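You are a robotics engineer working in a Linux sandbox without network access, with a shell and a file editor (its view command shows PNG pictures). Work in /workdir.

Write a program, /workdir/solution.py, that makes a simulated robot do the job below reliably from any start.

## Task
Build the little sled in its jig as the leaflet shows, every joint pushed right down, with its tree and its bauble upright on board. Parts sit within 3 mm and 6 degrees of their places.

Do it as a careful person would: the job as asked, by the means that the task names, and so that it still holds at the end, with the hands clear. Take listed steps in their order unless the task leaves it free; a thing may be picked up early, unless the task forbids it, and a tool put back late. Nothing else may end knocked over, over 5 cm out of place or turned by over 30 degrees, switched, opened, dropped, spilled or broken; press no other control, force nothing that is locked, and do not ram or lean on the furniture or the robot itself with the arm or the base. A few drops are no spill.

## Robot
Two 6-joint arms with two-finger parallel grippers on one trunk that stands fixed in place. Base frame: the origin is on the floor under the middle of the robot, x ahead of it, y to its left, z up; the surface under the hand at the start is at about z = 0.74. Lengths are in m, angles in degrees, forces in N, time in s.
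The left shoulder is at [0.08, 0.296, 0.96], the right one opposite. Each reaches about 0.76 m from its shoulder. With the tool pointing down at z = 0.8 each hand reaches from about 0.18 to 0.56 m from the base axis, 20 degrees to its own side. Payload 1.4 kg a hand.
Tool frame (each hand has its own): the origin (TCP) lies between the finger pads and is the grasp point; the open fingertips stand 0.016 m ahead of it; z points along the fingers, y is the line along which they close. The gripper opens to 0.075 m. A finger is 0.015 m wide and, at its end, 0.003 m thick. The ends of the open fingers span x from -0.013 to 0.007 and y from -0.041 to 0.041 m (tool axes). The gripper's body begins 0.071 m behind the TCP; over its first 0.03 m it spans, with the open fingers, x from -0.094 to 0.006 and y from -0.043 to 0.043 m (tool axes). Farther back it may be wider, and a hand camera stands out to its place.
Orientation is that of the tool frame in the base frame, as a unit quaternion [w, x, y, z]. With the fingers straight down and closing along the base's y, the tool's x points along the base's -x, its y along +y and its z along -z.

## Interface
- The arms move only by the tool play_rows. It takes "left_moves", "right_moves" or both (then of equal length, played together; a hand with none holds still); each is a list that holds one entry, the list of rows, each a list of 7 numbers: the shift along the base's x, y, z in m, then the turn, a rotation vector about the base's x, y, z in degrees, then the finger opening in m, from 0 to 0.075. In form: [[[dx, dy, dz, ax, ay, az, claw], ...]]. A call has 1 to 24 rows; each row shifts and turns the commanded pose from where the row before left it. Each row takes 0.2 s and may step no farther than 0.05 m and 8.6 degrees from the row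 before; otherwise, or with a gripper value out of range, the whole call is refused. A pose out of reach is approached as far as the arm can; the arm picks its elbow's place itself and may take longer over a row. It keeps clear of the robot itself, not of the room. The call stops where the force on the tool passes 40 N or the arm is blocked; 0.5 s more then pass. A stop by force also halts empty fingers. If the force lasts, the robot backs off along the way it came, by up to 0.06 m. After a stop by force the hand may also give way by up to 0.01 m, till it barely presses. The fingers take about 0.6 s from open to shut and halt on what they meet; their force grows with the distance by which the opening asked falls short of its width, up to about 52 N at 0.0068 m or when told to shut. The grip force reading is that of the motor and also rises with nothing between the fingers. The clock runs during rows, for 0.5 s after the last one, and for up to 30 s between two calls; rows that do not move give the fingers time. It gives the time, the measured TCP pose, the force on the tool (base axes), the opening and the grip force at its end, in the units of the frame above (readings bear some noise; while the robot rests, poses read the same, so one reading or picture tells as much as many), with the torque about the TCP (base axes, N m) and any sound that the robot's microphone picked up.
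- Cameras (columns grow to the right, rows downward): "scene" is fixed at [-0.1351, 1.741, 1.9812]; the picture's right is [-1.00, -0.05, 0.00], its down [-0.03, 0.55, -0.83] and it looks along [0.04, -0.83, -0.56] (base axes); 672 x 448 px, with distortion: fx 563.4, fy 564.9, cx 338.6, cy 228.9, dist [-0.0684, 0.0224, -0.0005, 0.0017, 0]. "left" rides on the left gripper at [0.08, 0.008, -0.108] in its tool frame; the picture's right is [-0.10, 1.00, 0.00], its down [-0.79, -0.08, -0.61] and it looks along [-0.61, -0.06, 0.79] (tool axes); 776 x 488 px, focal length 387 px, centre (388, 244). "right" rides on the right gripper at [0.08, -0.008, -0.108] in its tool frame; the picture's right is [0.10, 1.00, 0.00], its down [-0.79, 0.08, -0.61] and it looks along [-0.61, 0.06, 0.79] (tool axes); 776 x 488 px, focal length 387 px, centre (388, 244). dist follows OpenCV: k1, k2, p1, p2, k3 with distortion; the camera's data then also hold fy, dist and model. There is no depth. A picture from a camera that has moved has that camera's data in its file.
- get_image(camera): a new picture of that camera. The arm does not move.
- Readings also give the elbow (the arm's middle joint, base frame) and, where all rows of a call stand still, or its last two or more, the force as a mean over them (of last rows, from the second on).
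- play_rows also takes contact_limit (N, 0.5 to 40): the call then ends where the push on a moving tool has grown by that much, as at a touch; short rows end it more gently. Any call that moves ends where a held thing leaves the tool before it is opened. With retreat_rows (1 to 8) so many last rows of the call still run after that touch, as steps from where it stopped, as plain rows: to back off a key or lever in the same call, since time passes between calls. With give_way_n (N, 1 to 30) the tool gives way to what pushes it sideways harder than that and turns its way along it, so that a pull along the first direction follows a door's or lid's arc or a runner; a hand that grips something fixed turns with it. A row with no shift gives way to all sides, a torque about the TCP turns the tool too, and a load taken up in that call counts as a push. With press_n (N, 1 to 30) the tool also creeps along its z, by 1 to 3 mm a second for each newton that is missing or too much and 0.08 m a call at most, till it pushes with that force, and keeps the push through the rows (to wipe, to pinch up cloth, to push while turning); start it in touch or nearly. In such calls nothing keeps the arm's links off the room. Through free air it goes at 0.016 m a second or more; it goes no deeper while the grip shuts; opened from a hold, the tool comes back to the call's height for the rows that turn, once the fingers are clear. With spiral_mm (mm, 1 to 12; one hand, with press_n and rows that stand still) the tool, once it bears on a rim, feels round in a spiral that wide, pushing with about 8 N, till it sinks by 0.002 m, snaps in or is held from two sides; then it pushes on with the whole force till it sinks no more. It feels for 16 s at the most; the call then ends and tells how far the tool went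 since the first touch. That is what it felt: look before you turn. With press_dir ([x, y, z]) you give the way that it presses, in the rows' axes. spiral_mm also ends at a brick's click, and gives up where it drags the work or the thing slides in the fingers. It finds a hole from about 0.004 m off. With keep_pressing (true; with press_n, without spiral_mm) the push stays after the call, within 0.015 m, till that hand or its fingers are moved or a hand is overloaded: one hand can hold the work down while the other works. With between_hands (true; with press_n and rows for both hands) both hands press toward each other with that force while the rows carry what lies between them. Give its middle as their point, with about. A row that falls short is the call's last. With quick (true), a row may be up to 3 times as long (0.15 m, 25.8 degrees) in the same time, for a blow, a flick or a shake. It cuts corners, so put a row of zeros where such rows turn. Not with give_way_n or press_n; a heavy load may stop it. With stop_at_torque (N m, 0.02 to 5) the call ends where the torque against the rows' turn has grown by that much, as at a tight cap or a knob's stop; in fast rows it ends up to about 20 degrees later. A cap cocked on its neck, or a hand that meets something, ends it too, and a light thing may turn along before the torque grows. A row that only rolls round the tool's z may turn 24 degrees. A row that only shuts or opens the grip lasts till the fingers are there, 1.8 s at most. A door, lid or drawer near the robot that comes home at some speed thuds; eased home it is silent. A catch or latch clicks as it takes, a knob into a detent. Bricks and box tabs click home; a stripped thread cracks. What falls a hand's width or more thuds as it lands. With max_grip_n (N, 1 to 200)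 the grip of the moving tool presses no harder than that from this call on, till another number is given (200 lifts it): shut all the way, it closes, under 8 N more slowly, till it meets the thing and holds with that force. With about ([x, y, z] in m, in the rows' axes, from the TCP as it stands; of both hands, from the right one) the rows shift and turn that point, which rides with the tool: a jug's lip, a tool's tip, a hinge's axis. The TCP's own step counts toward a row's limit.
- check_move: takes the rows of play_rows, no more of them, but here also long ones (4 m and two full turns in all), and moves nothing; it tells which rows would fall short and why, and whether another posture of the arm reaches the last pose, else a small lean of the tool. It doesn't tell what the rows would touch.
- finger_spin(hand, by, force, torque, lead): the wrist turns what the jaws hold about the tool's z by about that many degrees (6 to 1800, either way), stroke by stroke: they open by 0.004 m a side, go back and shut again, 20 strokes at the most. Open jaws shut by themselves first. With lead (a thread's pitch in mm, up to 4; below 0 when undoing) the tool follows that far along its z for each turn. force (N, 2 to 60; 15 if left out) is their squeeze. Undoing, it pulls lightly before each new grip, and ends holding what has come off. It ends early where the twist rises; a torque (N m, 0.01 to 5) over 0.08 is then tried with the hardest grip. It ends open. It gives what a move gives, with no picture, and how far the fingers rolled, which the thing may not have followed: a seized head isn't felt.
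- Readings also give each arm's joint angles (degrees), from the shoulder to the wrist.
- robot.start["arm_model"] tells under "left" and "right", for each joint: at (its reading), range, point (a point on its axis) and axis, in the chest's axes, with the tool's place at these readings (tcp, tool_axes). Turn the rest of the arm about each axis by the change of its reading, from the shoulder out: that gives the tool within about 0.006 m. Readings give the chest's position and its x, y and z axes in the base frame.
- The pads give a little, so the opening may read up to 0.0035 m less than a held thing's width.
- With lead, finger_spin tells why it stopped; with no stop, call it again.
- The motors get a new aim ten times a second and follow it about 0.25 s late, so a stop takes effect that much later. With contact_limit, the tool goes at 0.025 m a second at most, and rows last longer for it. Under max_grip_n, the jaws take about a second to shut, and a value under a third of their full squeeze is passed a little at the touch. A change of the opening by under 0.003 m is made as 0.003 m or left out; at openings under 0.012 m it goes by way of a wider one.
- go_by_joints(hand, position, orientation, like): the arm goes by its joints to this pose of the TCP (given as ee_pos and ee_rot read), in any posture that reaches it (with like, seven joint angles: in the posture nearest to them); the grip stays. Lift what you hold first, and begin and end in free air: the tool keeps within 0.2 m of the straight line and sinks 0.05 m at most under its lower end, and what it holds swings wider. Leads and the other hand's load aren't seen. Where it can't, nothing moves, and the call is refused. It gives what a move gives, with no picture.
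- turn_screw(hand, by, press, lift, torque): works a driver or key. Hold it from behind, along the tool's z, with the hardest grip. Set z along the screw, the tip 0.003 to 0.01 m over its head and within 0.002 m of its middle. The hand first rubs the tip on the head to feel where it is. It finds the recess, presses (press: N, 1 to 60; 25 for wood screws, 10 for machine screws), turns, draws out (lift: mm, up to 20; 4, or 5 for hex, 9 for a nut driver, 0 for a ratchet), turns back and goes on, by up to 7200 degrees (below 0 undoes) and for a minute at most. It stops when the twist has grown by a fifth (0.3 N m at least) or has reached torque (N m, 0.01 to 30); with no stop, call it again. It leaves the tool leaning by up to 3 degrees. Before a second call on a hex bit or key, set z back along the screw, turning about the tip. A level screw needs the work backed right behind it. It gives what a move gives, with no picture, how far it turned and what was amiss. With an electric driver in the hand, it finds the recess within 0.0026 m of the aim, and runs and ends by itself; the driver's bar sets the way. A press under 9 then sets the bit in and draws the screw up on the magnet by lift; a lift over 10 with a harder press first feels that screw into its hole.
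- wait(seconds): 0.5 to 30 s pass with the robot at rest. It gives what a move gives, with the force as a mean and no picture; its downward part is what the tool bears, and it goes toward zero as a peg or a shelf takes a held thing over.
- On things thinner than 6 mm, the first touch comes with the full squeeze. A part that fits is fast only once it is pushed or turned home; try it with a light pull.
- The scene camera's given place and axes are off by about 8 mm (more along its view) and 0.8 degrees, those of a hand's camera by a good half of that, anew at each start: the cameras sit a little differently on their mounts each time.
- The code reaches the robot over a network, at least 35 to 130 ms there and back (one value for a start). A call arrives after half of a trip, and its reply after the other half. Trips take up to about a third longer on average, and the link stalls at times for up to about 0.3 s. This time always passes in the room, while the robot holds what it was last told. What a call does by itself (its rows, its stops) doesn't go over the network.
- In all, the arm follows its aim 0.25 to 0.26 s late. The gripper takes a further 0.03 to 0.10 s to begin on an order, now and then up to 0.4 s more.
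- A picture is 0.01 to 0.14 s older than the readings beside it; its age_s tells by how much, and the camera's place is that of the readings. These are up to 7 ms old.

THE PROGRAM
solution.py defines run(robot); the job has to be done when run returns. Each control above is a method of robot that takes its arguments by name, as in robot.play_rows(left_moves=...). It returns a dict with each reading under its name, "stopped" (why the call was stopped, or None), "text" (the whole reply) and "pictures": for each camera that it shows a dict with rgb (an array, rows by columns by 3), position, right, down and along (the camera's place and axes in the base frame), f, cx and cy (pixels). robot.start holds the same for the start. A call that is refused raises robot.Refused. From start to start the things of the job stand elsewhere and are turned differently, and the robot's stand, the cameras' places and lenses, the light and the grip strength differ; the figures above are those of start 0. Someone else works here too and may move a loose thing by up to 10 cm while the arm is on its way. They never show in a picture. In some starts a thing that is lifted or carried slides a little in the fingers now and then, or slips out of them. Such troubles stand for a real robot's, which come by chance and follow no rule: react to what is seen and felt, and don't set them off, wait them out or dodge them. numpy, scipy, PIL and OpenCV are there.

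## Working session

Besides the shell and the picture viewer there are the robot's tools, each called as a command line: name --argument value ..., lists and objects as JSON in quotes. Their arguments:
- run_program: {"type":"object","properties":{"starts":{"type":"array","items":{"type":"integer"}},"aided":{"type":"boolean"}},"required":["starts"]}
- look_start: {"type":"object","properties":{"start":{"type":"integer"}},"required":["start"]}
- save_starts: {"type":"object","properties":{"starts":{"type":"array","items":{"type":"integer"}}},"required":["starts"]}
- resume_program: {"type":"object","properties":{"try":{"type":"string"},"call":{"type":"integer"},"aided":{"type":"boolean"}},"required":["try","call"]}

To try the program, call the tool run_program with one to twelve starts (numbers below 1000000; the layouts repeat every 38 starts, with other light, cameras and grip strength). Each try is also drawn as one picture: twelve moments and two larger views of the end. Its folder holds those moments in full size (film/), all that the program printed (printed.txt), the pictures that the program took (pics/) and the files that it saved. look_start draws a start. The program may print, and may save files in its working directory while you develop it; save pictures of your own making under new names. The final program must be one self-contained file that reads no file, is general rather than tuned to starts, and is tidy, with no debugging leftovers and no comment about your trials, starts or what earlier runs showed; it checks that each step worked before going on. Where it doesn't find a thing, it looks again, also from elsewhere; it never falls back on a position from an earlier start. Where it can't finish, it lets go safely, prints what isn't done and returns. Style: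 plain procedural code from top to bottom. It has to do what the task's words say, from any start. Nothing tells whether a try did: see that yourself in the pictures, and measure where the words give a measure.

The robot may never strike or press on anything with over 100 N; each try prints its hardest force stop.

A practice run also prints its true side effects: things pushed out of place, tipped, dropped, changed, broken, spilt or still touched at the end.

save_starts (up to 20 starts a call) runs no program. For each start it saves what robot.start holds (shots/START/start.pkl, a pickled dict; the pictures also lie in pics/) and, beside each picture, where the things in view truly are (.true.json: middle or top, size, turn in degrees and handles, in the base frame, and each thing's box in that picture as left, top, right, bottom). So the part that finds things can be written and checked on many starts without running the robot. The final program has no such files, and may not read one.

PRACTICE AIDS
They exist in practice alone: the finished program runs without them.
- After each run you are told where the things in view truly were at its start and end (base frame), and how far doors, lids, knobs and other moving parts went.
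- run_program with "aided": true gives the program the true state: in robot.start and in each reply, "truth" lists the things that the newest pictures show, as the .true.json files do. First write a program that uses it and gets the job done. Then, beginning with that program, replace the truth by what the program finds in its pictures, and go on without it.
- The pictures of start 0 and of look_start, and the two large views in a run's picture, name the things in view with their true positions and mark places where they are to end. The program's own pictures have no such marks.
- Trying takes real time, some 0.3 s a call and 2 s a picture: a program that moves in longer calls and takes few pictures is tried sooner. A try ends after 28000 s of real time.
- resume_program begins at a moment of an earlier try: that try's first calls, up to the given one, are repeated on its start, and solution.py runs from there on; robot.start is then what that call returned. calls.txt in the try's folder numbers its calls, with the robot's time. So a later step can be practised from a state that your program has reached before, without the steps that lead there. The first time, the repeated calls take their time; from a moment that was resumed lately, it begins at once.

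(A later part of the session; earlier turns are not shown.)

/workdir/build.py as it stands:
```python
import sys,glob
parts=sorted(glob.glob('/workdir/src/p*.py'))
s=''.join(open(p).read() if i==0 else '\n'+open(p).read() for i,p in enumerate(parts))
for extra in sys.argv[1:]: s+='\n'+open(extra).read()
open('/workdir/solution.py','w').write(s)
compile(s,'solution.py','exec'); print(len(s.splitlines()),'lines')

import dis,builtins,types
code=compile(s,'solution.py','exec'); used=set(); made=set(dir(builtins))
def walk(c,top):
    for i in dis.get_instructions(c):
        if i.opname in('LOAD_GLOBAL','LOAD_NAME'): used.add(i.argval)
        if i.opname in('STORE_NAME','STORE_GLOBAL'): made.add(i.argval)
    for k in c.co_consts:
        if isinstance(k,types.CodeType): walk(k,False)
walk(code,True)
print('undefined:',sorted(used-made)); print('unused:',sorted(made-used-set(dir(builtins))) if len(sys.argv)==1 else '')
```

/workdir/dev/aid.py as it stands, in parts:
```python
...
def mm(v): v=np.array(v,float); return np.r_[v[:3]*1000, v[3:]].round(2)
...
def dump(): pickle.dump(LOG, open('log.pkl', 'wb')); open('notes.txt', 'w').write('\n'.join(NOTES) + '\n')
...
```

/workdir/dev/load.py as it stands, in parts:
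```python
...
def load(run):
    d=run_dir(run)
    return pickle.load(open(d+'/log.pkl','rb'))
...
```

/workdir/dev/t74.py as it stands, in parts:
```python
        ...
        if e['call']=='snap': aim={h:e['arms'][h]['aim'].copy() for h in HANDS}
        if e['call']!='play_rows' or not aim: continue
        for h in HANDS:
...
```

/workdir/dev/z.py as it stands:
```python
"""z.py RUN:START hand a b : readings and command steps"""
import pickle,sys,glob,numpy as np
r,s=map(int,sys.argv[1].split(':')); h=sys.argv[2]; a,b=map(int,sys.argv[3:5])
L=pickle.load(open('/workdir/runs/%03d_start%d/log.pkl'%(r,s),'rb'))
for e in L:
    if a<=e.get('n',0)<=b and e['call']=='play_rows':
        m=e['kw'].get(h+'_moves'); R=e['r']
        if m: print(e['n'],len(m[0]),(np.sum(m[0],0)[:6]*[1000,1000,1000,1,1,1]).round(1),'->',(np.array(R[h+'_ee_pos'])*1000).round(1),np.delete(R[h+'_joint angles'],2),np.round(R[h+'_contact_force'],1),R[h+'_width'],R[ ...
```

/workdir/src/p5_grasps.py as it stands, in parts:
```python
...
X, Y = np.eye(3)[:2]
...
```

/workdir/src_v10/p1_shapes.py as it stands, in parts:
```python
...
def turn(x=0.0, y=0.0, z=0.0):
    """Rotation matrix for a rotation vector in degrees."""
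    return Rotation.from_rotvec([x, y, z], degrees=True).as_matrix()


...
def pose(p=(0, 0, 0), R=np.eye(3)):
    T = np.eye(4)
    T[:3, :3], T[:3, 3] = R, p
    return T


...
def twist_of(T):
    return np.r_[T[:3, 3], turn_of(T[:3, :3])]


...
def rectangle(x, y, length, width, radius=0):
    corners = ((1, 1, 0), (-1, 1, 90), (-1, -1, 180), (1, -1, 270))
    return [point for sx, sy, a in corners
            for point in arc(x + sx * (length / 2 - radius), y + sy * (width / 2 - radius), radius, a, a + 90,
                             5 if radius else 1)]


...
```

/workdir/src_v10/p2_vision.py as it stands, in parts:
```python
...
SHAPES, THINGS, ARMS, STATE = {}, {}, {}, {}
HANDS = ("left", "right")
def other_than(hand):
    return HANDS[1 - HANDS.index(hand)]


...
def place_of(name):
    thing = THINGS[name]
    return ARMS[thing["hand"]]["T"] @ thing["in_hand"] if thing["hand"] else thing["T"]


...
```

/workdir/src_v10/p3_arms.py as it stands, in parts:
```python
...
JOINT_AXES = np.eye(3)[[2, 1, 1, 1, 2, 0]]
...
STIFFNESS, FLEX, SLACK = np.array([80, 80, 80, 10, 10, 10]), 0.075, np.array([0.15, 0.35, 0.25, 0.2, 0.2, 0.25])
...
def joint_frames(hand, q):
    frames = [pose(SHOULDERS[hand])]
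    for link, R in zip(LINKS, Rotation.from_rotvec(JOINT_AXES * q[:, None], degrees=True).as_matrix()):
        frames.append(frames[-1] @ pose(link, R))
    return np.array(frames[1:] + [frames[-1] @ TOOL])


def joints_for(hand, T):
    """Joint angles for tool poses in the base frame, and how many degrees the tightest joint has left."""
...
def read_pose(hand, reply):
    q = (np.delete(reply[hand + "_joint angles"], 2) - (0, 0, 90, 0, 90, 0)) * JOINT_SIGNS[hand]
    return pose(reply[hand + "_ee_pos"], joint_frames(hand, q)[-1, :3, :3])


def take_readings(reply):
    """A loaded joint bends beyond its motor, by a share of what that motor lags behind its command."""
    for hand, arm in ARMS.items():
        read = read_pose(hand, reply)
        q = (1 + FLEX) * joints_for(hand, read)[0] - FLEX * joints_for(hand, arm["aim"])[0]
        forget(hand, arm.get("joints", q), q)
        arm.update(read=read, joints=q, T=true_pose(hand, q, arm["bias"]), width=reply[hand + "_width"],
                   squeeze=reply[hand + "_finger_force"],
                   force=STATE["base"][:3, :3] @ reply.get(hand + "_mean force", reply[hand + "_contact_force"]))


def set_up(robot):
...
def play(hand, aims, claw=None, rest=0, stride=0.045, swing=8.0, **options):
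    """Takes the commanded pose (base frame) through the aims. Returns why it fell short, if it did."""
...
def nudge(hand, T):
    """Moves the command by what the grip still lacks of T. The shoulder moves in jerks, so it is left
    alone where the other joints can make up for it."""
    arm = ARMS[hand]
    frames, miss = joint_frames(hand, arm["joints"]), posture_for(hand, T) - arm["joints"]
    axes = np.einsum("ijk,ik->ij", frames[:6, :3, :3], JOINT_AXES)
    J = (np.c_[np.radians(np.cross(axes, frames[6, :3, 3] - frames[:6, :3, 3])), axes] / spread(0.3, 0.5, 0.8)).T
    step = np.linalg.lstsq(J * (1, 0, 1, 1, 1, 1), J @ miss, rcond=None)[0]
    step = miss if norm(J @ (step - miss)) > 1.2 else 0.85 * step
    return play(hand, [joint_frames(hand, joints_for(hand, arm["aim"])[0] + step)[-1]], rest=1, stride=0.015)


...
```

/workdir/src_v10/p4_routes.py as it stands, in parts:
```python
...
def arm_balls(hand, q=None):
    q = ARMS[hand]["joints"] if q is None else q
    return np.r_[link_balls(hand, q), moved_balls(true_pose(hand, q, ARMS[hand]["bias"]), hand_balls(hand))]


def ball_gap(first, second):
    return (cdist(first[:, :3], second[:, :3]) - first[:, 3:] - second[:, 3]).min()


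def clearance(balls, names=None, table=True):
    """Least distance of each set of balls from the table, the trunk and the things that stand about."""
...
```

```bash
cd /workdir && cat src/p5_grasps.py
```

```text
# ---------------------------------------------------------------- choosing grasps
# A pinch is a point of a part, the axis along which the fingers close on it, the width there and a cost.

X, Y = np.eye(3)[:2]
PINCHES = {
    "runner": [((POST, 0, 34), Y, 8, 0), ((-POST, 0, 34), Y, 8, 2), ((-POST, 0, 43), X, 26, 3), ((BACK_POST - 18.5, 0, 43), X, 62.2, 4)],
    "bearer": [((0, 0, 15), X, 8, 0), ((0, 0, 27), Y, 8, 2)],
    "wide slat": [((0, 0, 3), Y, 32, 0)],
    "narrow slat": [((0, 0, 3), Y, 20, 0)],
    "backrest": [((0, 0, 64), X, 8, 0), ((0, 35, 55), X, 8, 2), ((0, -35, 55), X, 8, 2)],
    "tow bar": [((0, 0, 0), turn(y=a) @ X, 13.2, 0) for a in (0, -15, 15)],
    "tree": [((0, 0, 28), Y, 28, 0)],
    "bauble": [((0, 0, 0), Y, 45, 0)],
}
# These hold well enough to carry a part, but not to push it home.
WEAK_PINCHES = {
    "bearer": [((0, y, 15), X, 8, 2) for y in (-24, 24)] + [((0, y, 11), UP, 22, 2) for y in (-21, 21)]
    + [((x, y, 30), Y, 8, 3 + abs(y) / 20) for x in (-3, 3) for y in (-PEG, 0, PEG)],
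    "wide slat": [((x, 0, 3), Y, 32, 2) for x in (-30, 30)],
    "narrow slat": [((x, 0, 3), Y, 20, 2) for x in (-30, 30)],
    "tow bar": [((0, y, 0), turn(y=a) @ X, 13.2, 1 + abs(y) / 24) for y in (-24, 0, 24) for a in (0, -18, 18, -33, 33, 45)]
    + [((0, y, 8), Y, 12, 4) for y in (-52, 52)] + [((0, y, 0), X, 15.8, 3) for y in (-52, 52)],
}
FLIP = turn(z=180)
SPINS = [turn(z=a) for a in range(0, 360, 10)]
SYMMETRIES = {
    "runner": [turn()], "backrest": [turn()], "bearer": [turn(), FLIP], "tree": SPINS, "bauble": SPINS,
    "wide slat": [turn(), turn(x=180)], "narrow slat": [turn(), FLIP, turn(x=180), turn(y=180)],
    "tow bar": [turn(y=a) @ R for a in (0, 90, 180, 270) for R in (turn(), FLIP)],
}
# How a part can rest on the table: the height of its origin, its turn and the cost of leaving it so.
RESTS = {
    "runner": [(4, turn(x=90), 0), (4, turn(x=-90), 0), (0, turn(), 3)],
    "bearer": [(0, turn(), 0), (4, turn(y=90), 1), (4, turn(y=-90), 1)],
    "wide slat": [(0, turn(), 0)], "narrow slat": [(0, turn(), 0)], "tow bar": [(7.9, turn(), 0)],
    "backrest": [(4, turn(y=90), 0), (4, turn(y=-90), 0), (0, turn(), 4)],
    "tree": [(18.1, turn(y=101.5), 0), (0, turn(), 12)],
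    "bauble": [(BALL, turn(), 12)],
}
CLAW_ROOM, HOVER, MOVE_COST = 0.012, 0.045, 8


def batches(poses):
    return np.array_split(poses, len(poses) // 600 + 1)


def fits_around(kind, grasps, width):
    """At which of the grasps only the fingers' pads touch the part."""
    balls = moved_balls(grasps, gripper_balls(width + 2 * MM))
    distance = distance_to(SHAPES[kind], np.eye(4), balls[..., :3].reshape(-1, 3), 0.04)
    return (distance.reshape(balls.shape[:2]) > balls[..., 3]).all(1)


def grasps_of(kind):
    """All grasps of a kind of part: the grip's poses in the part's frame, the widths, the costs, and which are weak."""
    if "grasps" not in SHAPES[kind]:
        poses, facts = [], []
        for weak, pinches in enumerate((PINCHES[kind], WEAK_PINCHES.get(kind, ()))):
            for (point, axis, width, cost), angle, side, (beyond, shallow) in product(pinches, range(0, 360, 5), (1, -1), BITES):
                ahead = turn(*axis * angle) @ np.cross(axis, X if axis[1] else Y)
                R = np.c_[np.cross(side * axis, ahead), side * axis, ahead]
                poses.append(pose(np.array(point) * MM + ahead * (beyond - 16) * MM, R))
                facts.append((width * MM, cost + shallow, weak))
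        poses, facts, fits = np.array(poses), np.array(facts), np.zeros(len(poses), bool)
        for width in set(facts[:, 0]):
            k = facts[:, 0] == width
            fits[k] = np.concatenate([fits_around(kind, some, width) for some in batches(poses[k])])
        SHAPES[kind]["grasps"] = poses[fits], *facts[fits].T
    return SHAPES[kind]["grasps"]


BITES = ((10, 0), (6, 0.4), (2, 1.2), (0, 3))


def twins(kind, T):
    """The poses in which a part looks just as it does at T."""
    middle = pose(UP * 3 * MM * ("slat" in kind))
    if SYMMETRIES[kind] is SPINS and abs(T[2, 2]) < 0.97:
        T = T @ pose(R=turn(z=heading(T[2, :2])))
    return np.array([T @ middle @ pose(R=R) @ inv(middle) for R in SYMMETRIES[kind]])


def nearest_twin(kind, T, other):
    poses = twins(kind, T)
    return poses[np.argmax(np.einsum("nij,ij->n", poses[:, :3, :3], other[:3, :3]))]


def way_out(G):
    """The direction in which open fingers leave a grasp: upward, square to their closing axis."""
    return unit(UP - G[..., :3, 1] * G[..., 2:3, 1])


def finger_room(grips, width, obstacles):
    """How much room fingers, opened for a width, have at each of the grips and on their way out of it.
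    Where they close along a slope, the lower one may scoop along the table."""
    balls = moved_balls(grips, gripper_balls(width))
    room, out = (balls[..., 2] - balls[..., 3]).min(-1) + MM, np.c_[way_out(grips), np.zeros(len(grips))]
    balls = moved_balls(grips, gripper_balls(min(width + CLAW_ROOM, OPEN)))
    for lift in (0, 0.012, 0.028) if obstacles else ():
        left = room > MM
        room[left] = np.minimum(room[left], clearance(balls[left] + out[left, None] * lift, obstacles, False))
    return room


def grasp_costs(kind, choices, obstacles):
    """For each hand and grasp of a part at any of the choices (pose, cost): the cost, infinite where it
    won't do, and the part's pose."""
    grasps, widths = grasps_of(kind)[:2]
    places = np.concatenate([twins(kind, T) for T, _ in choices])
    G = places[:, None] @ grasps
    slope, lean = np.degrees(np.arcsin(abs(G[..., 2, 1]).clip(0, 1))), np.degrees(np.arccos((-G[..., 2, 2]).clip(-1, 1)))
    costs = np.full((2, *lean.shape), np.inf)
    k = (slope < (50 if kind == "tow bar" else 20)) & (lean < 85)
    for h, hand in enumerate(HANDS):
        above = G[k] + pose(UP * 0.025) - pose()
        margin = np.minimum(rough_joints(hand, G[k])[1], rough_joints(hand, above)[1])
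        costs[h][k] = np.where(margin > 2.5, 8 / margin.clip(1), np.inf) + (lean[k] / 32) ** 2 + (slope[k] / 15) ** 2
    for width in set(widths):
        k = np.isfinite(costs).any(0) & (widths == width)
        room = np.concatenate([finger_room(some, width, obstacles) for some in batches(G[k])])
        costs[:, k] += np.where(room > MM, 2 * MM / room.clip(MM), np.inf)
    costs += np.repeat([cost for _, cost in choices], len(SYMMETRIES[kind]))[:, None]
    return costs.min(1).ravel(), places[costs.argmin(1).ravel()]


def tipped(name):
    """A part's pose and, for a standing plate, those to which leaning fingers may tip it as they shut, with costs."""
    kind, T = THINGS[name]["kind"], THINGS[name]["T"]
    most = 0 if kind not in ("bearer", "backrest") or T[2, 2] < 0.95 or T[2, 3] > 0.01 else 10 if T[2, 3] > 2 * MM else 15
    return [(T @ pose(R=turn(y=a)), 0.35 * abs(a)) for a in range(-most, most + 1, 5)]


def resting_places(name):
    """Poses in which the part could be left to take a new grasp, with costs: on free stretches of the table,
    and for the bauble, which would roll there, in its rack."""
    kind, others = THINGS[name]["kind"], [n for n in THINGS if n != name]
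    spots = free_spots(others, norm(np.subtract(*bounds_of(SHAPES[kind]))) / 2 + 0.025)
    rests = [(pose((*spot[:2], height * MM), turn(z=yaw) @ R) @ pose(-middle_of(kind) * (R.T @ UP == 0)), cost)
             for spot in spots for height, R, cost in RESTS[kind] for yaw in range(0, 360, 360 if kind == "bauble" else 20)]
    outlines = np.array([apply(T, SHAPES[kind]["point"][::12]) * (1, 1, 0) for T, _ in rests])
    rooms = table_room(outlines.reshape(-1, 3), others).reshape(len(rests), -1).min(1) if rests else ()
    rests = [(T, cost + 0.02 / room) for (T, cost), room in zip(rests, rooms) if room > 0.015]
    if kind == "bauble" and "ornament rack" in THINGS:
        rests += [(pose(seats_of(kind)[0, :3, 3], turn(z=yaw) @ turn(y=tilt)), 0)
                  for tilt in (0, 20, 40, 60, 80) for yaw in range(0, 360, 20 if tilt else 360)]
    return rests


def middle_of(kind):
    return np.mean(bounds_of(SHAPES[kind]), 0)


def grasp_cost(name, without=None):
    """The cost of the easiest grasp of a part as it lies."""
    kind, others = THINGS[name]["kind"], [n for n in THINGS if n not in (name, without)]
    return (grasp_costs(kind, tipped(name), others)[0] + np.tile(grasps_of(kind)[2], 2)).min()


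def cheapest_way(start, table, stay, end, base):
    """The cheapest way over one or two rests, from the costs of each grasp at the start, at each rest and at the end.
    Returns its cost and the numbers of its rests."""
    onward = (table + end).min(1) + stay
    last = np.argsort(onward)[:30]
    links = [(table + (table[r] + base)).min(1) + onward[r] + stay for r in last]
    totals = (table + (start + base)).min(1) + np.array([onward, *links])
    i, first = np.unravel_index(totals.argmin(), totals.shape)
    return totals[i, first], [first, last[i - 1]] if i else [first]


def plan_move(name, goals, dislike, final=None):
    """The next move toward one of the goals (pose, cost): hand, grasp, the part's pose before and after, and
    whether that is the goal. Unless this is laid down, the part is first set down elsewhere where that serves better."""
    kind, others = THINGS[name]["kind"], [n for n in THINGS if n != name]
    grasps, widths, base, weak = grasps_of(kind)
    base = np.tile(base, 2) + dislike
    (start, start_place), (end, end_place) = (grasp_costs(kind, choices, others) for choices in (tipped(name), goals))
    end += base + 30 * np.tile(weak, 2)
    best = int(np.argmin(start + end))
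    total, place, direct = np.inf if final is False else (start + end)[best], end_place[best], True
    rests = resting_places(name) if total > start.min() + end.min() + MOVE_COST + 2 and not final else []
    table, checked = np.array([grasp_costs(kind, [(T, 0)], ())[0] for T, _ in rests]), {}
    for _ in range(40 if rests else 0):
        cost, way = cheapest_way(start, table, np.array([cost for _, cost in rests]) + MOVE_COST, end, base)
        if cost < total and way[0] in checked and way[-1] in checked:
            best = int(np.argmin(start + base + table[way[0]]))
            total, place, direct = cost, checked[way[0]][best], False
        if cost >= total:
            break
        for r in set(way) - set(checked):
            table[r], checked[r] = grasp_costs(kind, [(rests[r][0], 0)], others)
    if not np.isfinite(total):
        return None
    g, origin = best % len(grasps), nearest_twin(kind, THINGS[name]["T"], start_place[best])
    return {"hand": HANDS[best // len(grasps)], "grasp": grasps[g], "width": widths[g], "from": origin,
            "lean": inv(origin) @ start_place[best], "to": place, "final": direct, "cost": total}
```

```bash
cd /workdir && grep -n "no way" runs/049*/notes.txt runs/05[01]*/notes.txt | grep travel | awk -F: '{print $1, $3}' | sed 's/runs.//; s/.notes.txt//' | awk '{k=$1; c[k]++; if(c[k]<=4) print}' ; python3 dev/n.py 51 114 915 960 130 | head -30;  python3 dev/n.py 51 124 0 9999 130 | grep -B8 -m1 "no way"
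```

```text
051_start114 951 travel right no way
051_start114 952 travel right no way
051_start114 953 travel right no way
051_start114 954 travel right no way
051_start121 1022 travel right no way
051_start124 649 travel left no way
051_start124 650 travel left no way
923 sled r2(-0.5 -0.1 -0.2 -0.3 -0.0 0.0|0.9) r1(-0.6 0.1 -0.3 0.6 0.0 -0.0|0.9) b1(-0.5 -0.2 0.3 0.6 0.0 -0.2|0.8) b2(-0.5 -0.2 0
923 true rr(-1.5 -3.2 0.4|1) rr(-2.6 -3.2 0.4|0) br(-1.9 -3.1 1.0|3) br(-1.9 -3.3 1.0|1) bt(-1.9 -4.3 1.0|1) nt(-1.5 -3.2 1.0|1) n
923 tow bar plan ('right', False, '22.3', '12') [-192.0 -34.4 20.2 13.9 -38.3 38.3]
926 pick tow bar 0.75 [0.7 0.3 -0.3 0.1 0.4 2.1] [-1.3 1.1 51.6 0.3 -0.8 -1.5]
929 pick tow bar 0.76 [1.1 0.7 -0.1 0.3 0.7 2.4] [0.1 0.5 20.4 -0.3 -0.1 -0.4]
940 pick tow bar 0.83 [2.2 1.9 0.0 0.0 0.7 3.3] [0.2 -1.2 3.4 0.5 -0.4 -1.2]
948 width 0.0108 51.9 [1.4 1.3 1.9 0.3 -0.8 0.1]
951 travel right no way
951 TROUBLE no way
952 travel right no way
953 travel right no way
954 travel right no way
955 travel right no way
626 feel [1.8 -1.8 3.0] [-3.9 4.4 9.9] [-0.1 0.1 -1.4] [-0.8 0.1 3.0] [-0.7 -4.6 -0.0] [4.4 -0.0 0.9] 0.90
629 feel [1.8 -1.8 3.0] [-3.7 4.6 9.9] [-0.0 0.1 -1.5] [-0.7 0.0 2.9] [-0.8 -4.7 0.1] [4.3 0.3 0.9] 0.91
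632 feel [1.8 -1.8 3.0] [-3.7 4.6 9.9] [0.1 0.1 -1.5] [-0.7 0.1 3.0] [-0.8 -4.7 0.0] [4.2 0.4 0.8] 0.90
635 feel [1.8 -1.8 3.0] [-3.5 4.7 9.8] [0.2 0.1 -1.6] [-0.6 0.1 2.9] [-0.8 -5.0 0.4] [4.2 0.7 0.7] 0.90
638 feel [1.8 -1.8 3.0] [-3.4 4.7 9.8] [0.3 0.2 -1.6] [-0.6 0.1 2.9] [-0.8 -5.1 0.5] [4.1 1.5 1.1] 0.90
641 feel [1.8 -1.8 3.0] [-3.4 4.8 9.8] [0.4 0.1 -1.6] [-0.6 0.0 2.8] [-0.8 -4.8 0.2] [4.0 3.0 1.0] 0.89
644 feel [1.8 -1.8 3.0] [-3.4 4.9 9.8] [0.4 0.1 -1.7] [-0.6 0.0 2.9] [-0.8 -5.0 0.4] [4.1 3.4 0.9] 0.89
648 TROUBLE not in
649 travel left no way
```

```bash
cd /workdir && cat > dev/t80.py <<'E'
"""t80.py RUN:START call hand: who is too near at the start of a route"""
exec(open('/workdir/dev/load.py').read())
run=tuple(map(int,sys.argv[1].split(':'))); L=load(run); n=int(sys.argv[2]); hand=sys.argv[3]
i=[i for i,e in enumerate(L) if e.get('n')==n][0]
s=[e for e in L[i:] if e['call']=='snap'][0]
ARMS.clear(); ARMS.update({h:dict(a) for h,a in s['arms'].items()}); STATE['base']=s['base']; THINGS.clear()
for k,t in s['things'].items(): THINGS[k]={**t,'shape':SHAPES[t['kind']]}
b=arm_balls(hand); print(ARMS[hand]['holds'],ARMS[hand]['joints'].round(0),mm(twist_of(ARMS[hand]['T'])),'table/trunk %.1f'%(clearance(b[9:],())*1000),{k:round(clearance(b[9:],[k],False)*1000,1) for k in THINGS if clearance(b[9:],[k],False)<0.02}, 'other arm %.0f'%(1000*ball_gap(b,arm_balls(other_than(hand)))),'self %.0f'%(1000*ball_gap(b[:9],b[15:])))
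if ARMS[hand]['holds']: print(mm(twist_of(place_of(ARMS[hand]['holds']))))
E
python3 dev/t80.py 51:114 951 right; python3 dev/t80.py 51:124 649 left;python3 dev/t80.py 51:121 1022 right; python3 dev/z.py 51:114 right 946 956; python3 dev/z.py 51:124 left 644 651
```

```text
None [-27.   0.  11.  69.  -1.  -3.] [-224.55 -553.71  248.99   36.94  166.97   -2.85] table/trunk 163.8 {} other arm 528 self 83
None [26.  2.  9. 70.  5.  0.] [-166.95  349.25  253.29  -36.42  167.64    4.7 ] table/trunk 165.8 {} other arm 527 self 80
bauble [  32.   67.  -46.   57.  -13. -103.] [  64.29 -200.6    73.08 -161.38   69.24  -25.5 ] table/trunk 42.0 {} other arm 111 self 196
[  68.91 -203.4    64.53  -15.96  -59.52  -45.58]
946 2 [-1.9 -0.3 -2.4 -0.2  0.4 -0.1] -> [ 685.  -109.6  762.3] [16.1 80.5 30.1 29.  84.6 -7.6] [-6.6 -1.7  6.1] 0.0238  
947 2 [-1.6 -0.8 -2.2 -0.3  0.3 -0.1] -> [ 685.3 -109.7  762.5] [16.1 80.5 30.2 28.9 84.7 -7.7] [-0.6 -1.2  8.3] 0.0238  
948 7 [0. 0. 0. 0. 0. 0.] -> [ 684.7 -109.3  761.4] [16.2 80.5 30.4 28.7 84.8 -7.6] [-1.6 -0.5  6.8] 0.0108  
949 2 [ 0.4  0.1  6.8 -0.1  0.2  0. ] -> [ 684.8 -109.4  761.8] [16.2 81.3 28.6 30.  84.8 -7.6] [-1.5 -1.4  4.8] 0.0108  
950 4 [24.3  6.9 32.4  2.4 -6.1 -0. ] -> [ 688.5 -109.5  762.9] [16.  81.9 27.4 29.8 84.7 -7.6] [-5.1 -1.   0. ] 0.0108  
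956 6 [-4.010e+01 -1.290e+01 -2.312e+02  1.000e-01 -0.000e+00 -1.000e-01] -> [ 701.8 -107.1  773.8] [15.9 79.4 32.5 22.5 84.6 -7.6] [-1.6  0.2  1.3] 0.0108 stopped in row 1 (right hand): the force on the tool changed by as much as was asked; the commanded pose now lies on the row's line, as far along as the tool got 
645 10 [-0.  -0.  -0.2  0.1 -0.2 -0.1] -> [468.6  80.2 815.5] [26.7 69.5 34.2 80.2 92.4 26.3] [ 1.7 -3.2 20.2] 0.0311  
646 6 [-16.5  18.2   5.2   3.1   3.5  -1.8] -> [465.8  82.6 814.9] [26.7 66.8 39.5 77.3 92.7 26.1] [ 3.1 -4.  20.7] 0.0311  
647 2 [-0.3  0.2  6.8  0.   0.1 -0. ] -> [466.5  82.2 816.1] [26.7 66.7 39.3 77.3 92.7 26. ] [ 2.6 -4.7 18.9] 0.0311  
648 3 [-2.9  2.5 25.3  0.1 -0.5 -0.2] -> [465.4  83.4 817.9] [26.7 64.4 43.3 74.9 92.7 25.8] [ 6.  -7.1 12.1] 0.0311  
651 7 [-3.00e-01  9.00e-01 -2.82e+02 -1.00e-01 -1.00e+00 -1.20e+00] -> [466.5  80.2 820.8] [26.9 63.9 43.4 74.4 92.3 25.4] [ 0.5 -0.1 -0.4] 0.0311 stopped in row 1 (left hand): the force on the tool changed by as much as was asked; the commanded pose now lies on the row's line, as far along as the tool got 
```

```bash
cd /workdir && python3 dev/n.py 51 124 560 626 140 | grep -v "sled\|true" | tail -22; python3 dev/z.py 51:124 left 585 640 | cut -c1-170
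```

```text
564 held wide slat 0.94 [-0.1 -0.0 -0.0 -0.3 -0.0 0.1]
573 over wide slat 0.92 miss [3.1 -3.6 2.8 -0.5 -5.0 -0.5]
582 over wide slat 0.93 miss [1.4 -3.2 2.5 -0.8 -5.0 -0.0]
591 over wide slat 0.92 miss [1.0 -2.3 2.5 -0.4 -4.8 0.4]
599 over wide slat 0.92 miss [0.6 -1.6 2.4 -0.4 -4.7 0.5]
603 down [-2.4 3.5 10.5 0.4 0.9 -0.4]
605 feel [0.0 0.0 1.5] [-0.8 -0.6 15.3] [-0.5 -5.0 -0.3] [-0.6 -0.0 3.3] [0.3 -3.3 0.8] [4.5 -1.7 1.4] 0.86
608 feel [0.0 0.0 1.5] [-2.7 1.4 15.2] [-0.6 -5.1 -1.3] [-0.6 0.0 3.0] [-0.1 -5.4 0.2] [4.2 -1.4 1.2] 0.87
611 feel [0.5 -0.3 2.7] [-4.3 2.7 15.0] [-1.4 -5.1 -1.5] [-0.6 0.0 2.9] [-0.2 -4.3 -0.1] [4.0 -1.2 1.1] 0.90
614 feel [1.3 -0.9 3.0] [-6.0 3.9 10.7] [-1.7 -0.7 -1.4] [-0.6 0.0 3.0] [-0.3 -4.3 0.0] [3.1 -0.6 1.1] 0.87
617 feel [1.8 -1.7 3.0] [-5.0 3.9 10.4] [-1.4 -0.3 -1.2] [-0.8 0.0 3.1] [-0.4 -3.5 0.5] [3.8 -0.4 1.0] 0.88
620 feel [1.8 -1.8 3.0] [-4.6 4.1 10.2] [-0.8 -0.1 -1.3] [-0.9 0.1 3.1] [-0.5 -3.7 0.2] [4.0 -0.2 1.0] 0.89
623 feel [1.8 -1.8 3.0] [-4.4 4.3 10.1] [-0.4 -0.0 -1.4] [-0.8 0.0 3.1] [-0.5 -3.8 0.5] [4.3 -0.1 0.8] 0.90
626 feel [1.8 -1.8 3.0] [-3.9 4.4 9.9] [-0.1 0.1 -1.4] [-0.8 0.1 3.0] [-0.7 -4.6 -0.0] [4.4 -0.0 0.9] 0.90
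585 2 [-1.3  2.2 -2.3  0.3  0.2  0. ] -> [470.8  73.9 826.1] [28.3 52.6 62.6 57.7 96.1 29.9] [-1.2 -3.3 15.2] 0.0311  
586 2 [-1.1  2.3 -2.5  0.7  0.7 -0. ] -> [470.9  74.  825.9] [28.3 53.1 61.7 58.5 96.1 29.9] [-1.  -3.6 15.6] 0.0311  
587 2 [-1.3  2.1 -2.4  0.4  0.1 -0. ] -> [470.7  74.2 825.7] [28.3 52.8 62.3 58.  96.1 29.9] [ 0.2 -3.6 16.9] 0.0311  
588 2 [-1.2  2.  -2.4  0.4  0.1 -0. ] -> [470.5  74.5 825.5] [28.3 52.5 62.9 57.5 96.1 29.9] [ 1.4 -5.9 17.9] 0.0311  
589 2 [-1.   2.  -2.5  0.8  0.8 -0. ] -> [470.5  74.3 825.4] [28.3 53.3 61.4 58.9 96.1 29.9] [-0.4 -3.1 18.5] 0.0311  
592 2 [ 0.4  1.1 -0.9  0.2  5.1  0.1] -> [470.6  75.1 824.6] [27.5 58.7 51.8 67.  93.9 29.1] [ 0.6 -4.4 19. ] 0.0311  
593 2 [-1.   1.4 -2.   0.4  0.1 -0.3] -> [469.8  75.7 823.6] [27.5 58.7 52.  67.  94.  29.1] [ 1.8 -5.7 19.7] 0.0311  
594 2 [-0.2  0.9 -1.5  0.2 -0.1 -0.3] -> [469.7  75.7 823.5] [27.5 59.  51.5 67.4 94.1 29.1] [ 0.3 -4.5 19.7] 0.0311  
595 2 [-0.2  0.9 -1.5  0.1 -0.  -0.3] -> [468.8  75.9 823.1] [27.5 58.7 52.3 67.  94.1 29. ] [ 1.5 -5.7 21.3] 0.0311  
596 2 [ 0.6  0.7 -1.5  0.1 -0.2 -0.2] -> [468.9  76.  822.9] [27.5 58.7 52.3 66.9 94.1 29. ] [ 1.2 -4.8 21.9] 0.0311  
597 2 [ 0.6  0.7 -1.4  0.1 -0.2 -0.2] -> [468.8  76.2 822.9] [27.5 58.6 52.4 66.9 94.1 29. ] [ 1.9 -6.7 21.7] 0.0311  
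600 2 [ 0.1  1.6 -3.2  0.5  4.8 -0.4] -> [469.   76.8 822.3] [27.1 64.3 42.2 74.7 92.9 27.9] [ 0.2 -5.3 22.4] 0.0311  
601 2 [ 1.8 -2.7  2.  -0.8  0.5  0.3] -> [469.1  77.  822.4] [27.  65.8 39.4 76.7 92.5 27.7] [-1.1 -4.3 20.1] 0.0311  
602 2 [ 2.  -2.9 -2.5 -0.7 -0.4  0.4] -> [469.1  77.  822.3] [26.8 66.  39.1 77.  92.  27.5] [ 1.1 -5.5 21.7] 0.0311  
603 2 [ 2.1 -3.2 -2.5 -0.4 -0.7  0.3] -> [469.2  76.7 822.3] [26.8 66.3 38.5 77.3 92.  27.5] [ 0.2 -3.9 22.3] 0.0311  
606 10 [-5.7  4.4  7.6  0.9  3.9 -1. ] -> [467.3  79.1 822.1] [26.5 70.5 30.8 83.  91.1 26.1] [ 2.  -4.4 21.1] 0.0311  
609 10 [-3.6  1.7 -6.4 -0.2  1.6  0.1] -> [465.3  80.3 821.5] [26.1 71.  30.2 83.9 90.  25.4] [ 0.  -4.2 22.3] 0.0311  
612 10 [ 2.2 -1.8 -2.7 -0.8 -0.3  0.2] -> [464.1  81.4 816.5] [25.9 71.7 30.1 83.9 89.4 25.2] [ 2.3 -3.9 21.1] 0.0311  
615 10 [ 14.8 -11.1  -1.2  -1.2  -4.5   0.1] -> [466.9  80.1 817.2] [26.  71.5 30.1 83.3 89.8 25.5] [ 1.7 -3.  21.4] 0.0311  
618 10 [ 1.5 -1.4  0.1 -0.1 -0.5 -0. ] -> [467.2  80.  816.8] [26.2 72.1 29.  83.9 90.4 25.7] [ 2.6 -2.8 22.9] 0.0311  
621 10 [ 1.1 -0.6  0.1  0.  -0.4  0. ] -> [467.8  79.9 817.1] [26.3 72.  29.  83.8 90.9 25.9] [ 1.5 -2.5 21.5] 0.0311  
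624 10 [ 1.5 -0.8  0.3  0.  -0.5  0. ] -> [468.5  79.9 816.8] [26.4 72.1 28.8 83.8 91.3 26. ] [ 0.8 -2.9 21. ] 0.0311  
627 10 [ 0.5 -0.3  0.1  0.  -0.4  0. ] -> [468.5  79.8 816.6] [26.4 71.5 30.  83.  91.4 26.1] [-1.4 -0.6 20.1] 0.0311  
630 10 [-0.  -0.  -0.   0.1 -0.3 -0. ] -> [468.8  79.9 816.6] [26.5 71.5 30.  83.  91.6 26.2] [ 1.6 -1.4 20.8] 0.0311  
633 10 [-0.  -0.  -0.2  0.1 -0.1 -0.1] -> [468.8  80.  816.3] [26.5 70.9 31.2 82.2 91.8 26.2] [-0.4 -0.9 20.9] 0.0311  
636 10 [-0.  -0.1 -0.1  0.1 -0.3 -0.1] -> [468.8  80.  816. ] [26.6 71.  31.1 82.3 92.  26.3] [-0.5 -0.6 20.4] 0.0311  
639 10 [-0.  -0.  -0.2  0.1 -0.1 -0.1] -> [468.6  80.2 815.8] [26.6 70.5 32.  81.7 92.2 26.3] [-1.8  0.3 19.7] 0.0311  
```

```bash
cd /workdir && cat > dev/t81.py <<'E'
exec(open('/workdir/dev/load.py').read())
import matplotlib; matplotlib.use('Agg'); import matplotlib.pyplot as plt
keys=sys.argv[1:]
fig,ax=plt.subplots(6,2*len(keys),figsize=(22,13))
for c,key in enumerate(keys):
  L=load(tuple(map(int,key.split(':'))))
  for k,hand in enumerate(HANDS):
    aim=read_pose(hand,L[0]['r']); R=[]
    for e in L:
        if e['call']!='play_rows': continue
        rows=e['kw'].get(hand+'_moves',[[]])[0]; r=e['r']
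        for row in rows: aim=pose(aim[:3,3]+row[:3],turn(*row[3:6])@aim[:3,:3])
        if not rows: continue
        read=read_pose(hand,r)
        if r['stopped']: aim=read
        q=joints_for(hand,read)[0]; lead=joints_for(hand,aim)[0]-q
        F=joint_frames(hand,q); axes=np.einsum('ijk,ik->ij',F[:6,:3,:3],JOINT_AXES)
        f=np.array(r.get(hand+'_mean force',r[hand+'_contact_force'])); t=np.array(r[hand+'_torque'])
        tau=((np.cross(F[6,:3,3]-F[:6,:3,3],f)+t)*axes).sum(1)
        R.append([e['n'],*lead,*(-np.degrees(tau/STIFFNESS)),len(rows),'out of reach' in r['text']])
    R=np.array(R)
    for j in range(6):
        ax[j,2*c+k].plot(R[:,0],R[:,1+j]-R[:,7+j],'.',ms=3); ax[j,2*c+k].plot(R[:,0],R[:,1+j]/10,'r-',lw=.4); ax[j,2*c+k].set_ylim(-3,3)
        for n in R[R[:,-1]>0,0]: ax[j,2*c+k].axvline(n,c='k',lw=.5)
    ax[0,2*c+k].set_title(key+hand)
    print(key,hand,'mad',(1.48*np.median(abs(np.diff(R[:,1:7]-R[:,7:13],axis=0)),0)/1.41).round(2))
plt.tight_layout(); plt.savefig('/tmp/v.png',dpi=70)
E
python3 dev/t81.py 51:124 51:126 51:150
```

```text
Traceback (most recent call last):
  File "/workdir/dev/t81.py", line 2, in <module>
    import matplotlib; matplotlib.use('Agg'); import matplotlib.pyplot as plt
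    ^^^^^^^^^^^^^^^^^
ModuleNotFoundError: No module named 'matplotlib'
```

View /tmp/v.png

```text
The path /tmp/v.png does not exist. Please provide a valid path.
```

```bash
cd /workdir && cat > dev/pl.py <<'E'
import cv2,numpy as np
def panel(series,xlim,ylim,w=300,h=150,title='',lines=()):
    im=np.full((h,w,3),255,'u1'); X=lambda x:((np.asarray(x,float)-xlim[0])/(xlim[1]-xlim[0])*(w-1)); Y=lambda y:((ylim[1]-np.clip(np.asarray(y,float),*ylim))/(ylim[1]-ylim[0])*(h-1))
    for y in np.linspace(*ylim,7): cv2.line(im,(0,int(Y(y))),(w,int(Y(y))),(225,225,225))
    if xlim[0]<0<xlim[1]: cv2.line(im,(int(X(0)),0),(int(X(0)),h),(200,200,200))
    for x in lines: cv2.line(im,(int(X(x)),0),(int(X(x)),h),(0,0,0))
    for x,y,c in series:
        for a,b in zip(X(x),Y(y)): cv2.circle(im,(int(a),int(b)),1,c,-1)
    cv2.rectangle(im,(0,0),(w-1,h-1),(0,0,0)); cv2.putText(im,title,(4,12),0,0.4,(0,0,0)); return im
E
python3 - <<'E'
s=open('/workdir/dev/t81.py').read()
s=s.replace("import matplotlib; matplotlib.use('Agg'); import matplotlib.pyplot as plt","exec(open('/workdir/dev/pl.py').read())").replace("fig,ax=plt.subplots(6,2*len(keys),figsize=(22,13))","cols=[]")
a=s.index("    for j in range(6):"); b=s.index("    print(key")
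s=s[:a]+"    cols.append(np.vstack([panel([(R[:,0],R[:,1+j]/10,(0,0,255)),(R[:,0],R[:,1+j]-R[:,7+j],(255,0,0))],(0,R[-1,0]),(-3,3),w=260,title=key+hand+' j%d'%j,lines=R[R[:,-1]>0,0]) for j in range(6)]))\n"+s[b:]
s=s.replace("plt.tight_layout(); plt.savefig('/tmp/v.png',dpi=70)","cv2.imwrite('/tmp/v.png',np.hstack(cols))")
open('/workdir/dev/t81.py','w').write(s)
E
python3 dev/t81.py 51:124 51:126 51:150
```

```text
51:124 left mad [0.19 0.3  0.47 1.92 0.47 0.35]
51:124 right mad [0.23 0.39 0.46 1.49 0.67 0.34]
51:126 left mad [0.19 0.34 0.57 1.97 0.51 0.32]
51:126 right mad [0.26 0.39 0.54 1.71 0.7  0.38]
51:150 left mad [0.18 0.29 0.41 1.62 0.45 0.26]
51:150 right mad [0.22 0.28 0.33 1.46 0.52 0.28]
```

View /tmp/v.png

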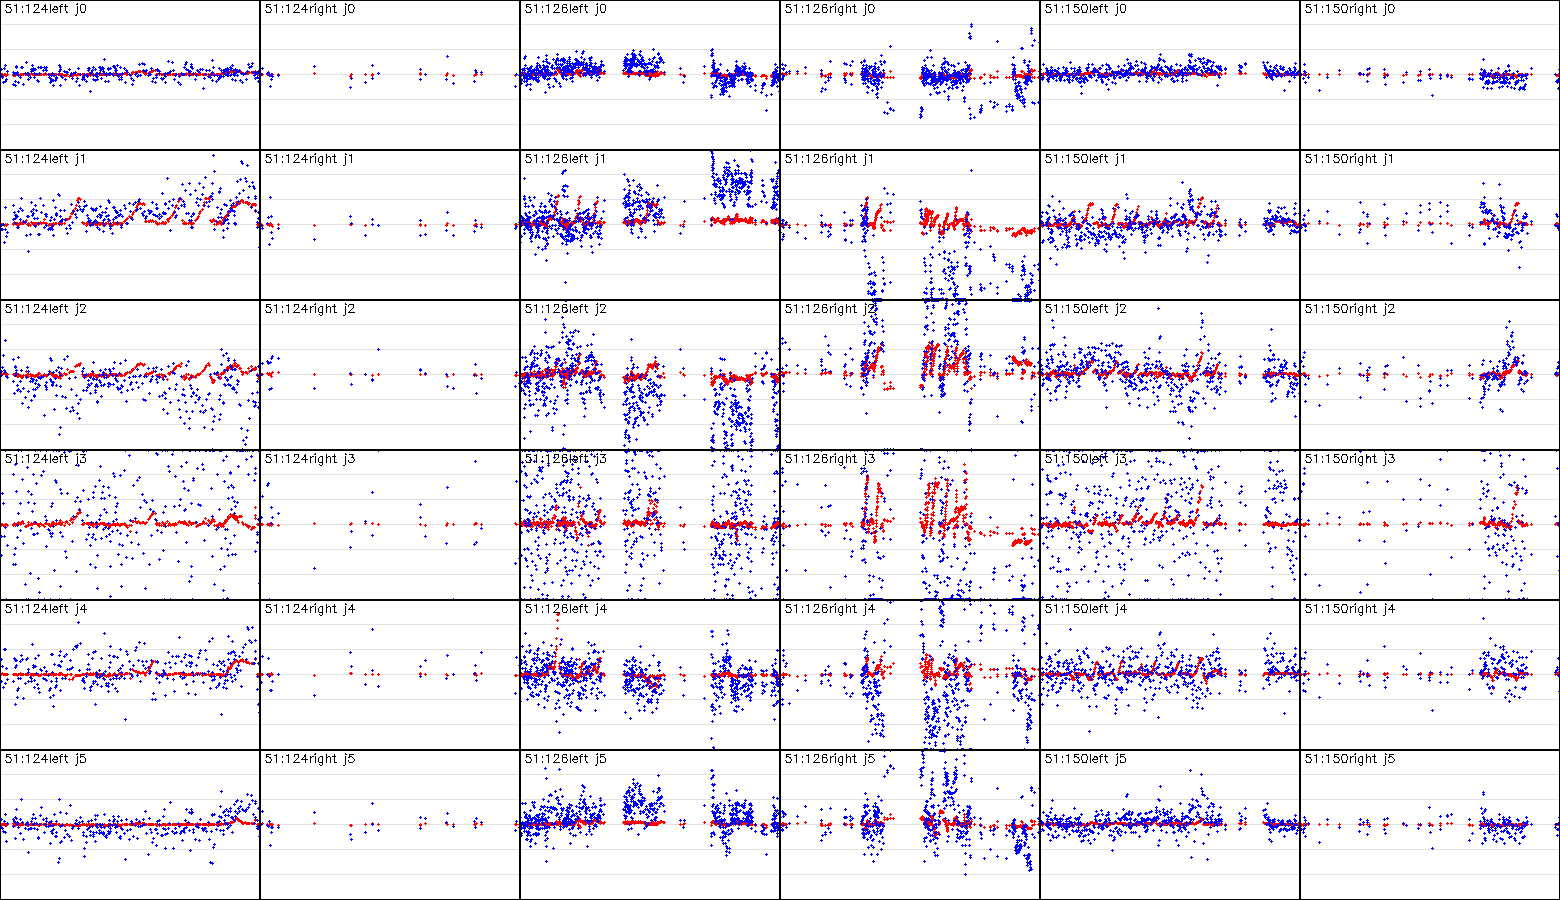

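```bash
cd /workdir && cat > exp/e29.py <<'E'
def go(robot):
    set_up(robot); STATE['built']={}; hand='left'; arm=ARMS[hand]; out=[]
    def cmd(q,rest=1,n=1):
        q0=joints_for(hand,arm['aim'])[0]
        play(hand,[joint_frames(hand,q0+(q-q0)*(i+1)/n)[-1] for i in range(n)],rest=rest); return joints_for(hand,arm['read'])[0]
    for base in (np.array([10.,50,-49,30,0,20]),np.array([10.,25,-5,30,0,20])):
        q0=joints_for(hand,arm['aim'])[0]; cmd(base,3,14)
        for j in (1,2,3):
            q=base.copy(); cmd(q,3)
            for k,step in enumerate([0.15]*14+[-0.15]*20+[0.5]*6+[-0.5]*4):
                q[j]+=step; a=cmd(q); b=a
                if k%4==0: take_readings(robot.wait(seconds=1.5)); b=joints_for(hand,arm['read'])[0]
                out.append((base[2],j,q-base,a-base,b-base))
    pickle.dump(out,open('out.pkl','wb'))
E
python3 build.py dev/aid.py exp/e29.py; python3 - <<'E'
exec(open('/workdir/dev/load.py').read())
for q in ([10.,50,-49,30,0,20],[10.,25,-5,30,0,20]): print(joint_frames('left',np.array(q))[-1][:3,3])
E
```

```text
2356 lines
undefined: []
unused: 
[0.7003952  0.42819999 1.02620646]
[0.55481884 0.40253095 0.9611944 ]
```

```bash
cd /workdir && sed -i 's/\[10\.,/[25.,/g' exp/e29.py && python3 build.py dev/aid.py exp/e29.py
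```

```text
2356 lines
undefined: []
unused: 
```

run_program --starts '[126]'

```text
start 126: the program ran to its end; ended at 406 s after 338 calls; force stops 0; side effects: none; picture: runs/052_start126/film.png
truly, at the start (base frame, m): sled runner middle [0.487, 0.234, 0.778], turned -100.0 degrees; sled runner middle [0.48, 0.19, 0.778], turned -100.0 degrees; cross bearer middle [0.39, 0.419, 0.756], turned 179.0 degrees; cross bearer middle [0.497, 0.316, 0.76], turned -100.0 degrees; backrest middle [0.575, 0.302, 0.784], turned -100.0 degrees; narrow slat middle [0.383, -0.096, 0.756], turned -73.0 degrees; narrow slat middle [0.418, -0.211, 0.756], turned -73.0 degrees; wide slat middle [0.4, -0.154, 0.756], turned -73.0 degrees; tow bar middle [0.674, 0.069, 0.748], turned 68.0 degrees; small bauble middle [0.648, -0.066, 0.772], turned -44.0 degrees; mini yarn tree middle [0.656, -0.212, 0.777], turned 154.0 degrees; green mailer left front ear middle [0.355, -0.463, 0.741], turned to -0.0 degrees (shut 90.0, open 0.0); green mailer left wall top middle [0.425, -0.41, 0.741], turned to -0.0 degrees (shut 90.0, open 0.0); green mailer left outer wall middle [0.425, -0.445, 0.741], turned to -0.0 degrees (shut 90.0, open 0.0); green mailer left inner wall middle [0.425, -0.376, 0.741], turned to -0.0 degrees (shut 90.0, open 0.0); green mailer front wall middle [0.353, -0.58, 0.741], turned to -0.0 degrees (shut 90.0, open 0.0)
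truly, at the end (base frame, m): sled runner middle [0.487, 0.234, 0.778], turned -100.0 degrees; sled runner middle [0.48, 0.19, 0.778], turned -100.0 degrees; cross bearer middle [0.39, 0.419, 0.756], turned 179.0 degrees; cross bearer middle [0.497, 0.316, 0.76], turned -100.0 degrees; backrest middle [0.575, 0.302, 0.784], turned -100.0 degrees; narrow slat middle [0.383, -0.096, 0.756], turned -73.0 degrees; narrow slat middle [0.418, -0.211, 0.756], turned -73.0 degrees; wide slat middle [0.4, -0.154, 0.756], turned -73.0 degrees; tow bar middle [0.674, 0.069, 0.748], turned 68.0 degrees; small bauble middle [0.648, -0.066, 0.772], turned -44.0 degrees; mini yarn tree middle [0.656, -0.212, 0.777], turned 154.0 degrees; clear dome middle [0.437, 0.58, 0.777], turned -90.0 degrees; name board middle [0.587, 0.54, 0.763], turned -90.0 degrees; slotted block middle [0.587, 0.54, 0.747], turned -90.0 degrees; green mailer left front ear middle [0.355, -0.463, 0.741], turned to -0.0 degrees (shut 90.0, open 0.0); big bauble cap middle [0.577, 0.625, 0.756], turned -90.0 degrees
truly, parts that move: green mailer left front ear turns from 90 (shut) to 0 (open) degrees: -0 at the start, -0 to -0 on the way, -0 at the end; green mailer left wall top turns from 90 (shut) to 0 (open) degrees: -0 at the start, -0 to -0 on the way, -0 at the end; green mailer left outer wall turns from 90 (shut) to 0 (open) degrees: -0 at the start, -0 to -0 on the way, -0 at the end; green mailer left inner wall turns from 90 (shut) to 0 (open) degrees: -0 at the start, -0 to -0 on the way, -0 at the end; green mailer front wall turns from 90 (shut) to 0 (open) degrees: -0 at the start, -0 to -0 on the way, -0 at the end
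```

```bash
cd /workdir && python3 - <<'E'
import pickle,numpy as np
exec(open('/workdir/dev/pl.py').read())
O=pickle.load(open('runs/052_start126/out.pkl','rb')); rows=[]
for base in (-49,-5):
    P=[]
    for j in (1,2,3):
        o=[x for x in O if x[0]==base and x[1]==j]; k=np.arange(len(o)); c=np.array([x[2] for x in o]); a=np.array([x[3] for x in o]); b=np.array([x[4] for x in o])
        im=panel([(k,c[:,j],(0,0,0)),(k,a[:,1],(0,0,255)),(k,a[:,2],(0,160,0)),(k,a[:,3],(255,0,0))],(-1,len(o)),(-2,4),w=520,h=330,title='elbow %d, joint %d: black cmd, red shoulder, green elbow, blue wrist'%(base,j))
        P.append(im); print(base,j,'change on waiting',abs(b-a).max(0).round(2))
    rows.append(np.hstack(P))
cv2.imwrite('/tmp/v.png',cv2.erode(np.vstack(rows),np.ones((2,2))))
E
```

```text
-49 1 change on waiting [0.08 0.22 0.5  0.38 0.13 0.02]
-49 2 change on waiting [0.08 0.18 0.4  0.32 0.09 0.06]
-49 3 change on waiting [0.04 0.14 0.38 0.21 0.05 0.03]
-5 1 change on waiting [0.01 0.02 0.03 0.03 0.01 0.01]
-5 2 change on waiting [0.06 0.07 0.11 0.14 0.13 0.05]
-5 3 change on waiting [0.04 0.08 0.16 0.19 0.12 0.03]
```

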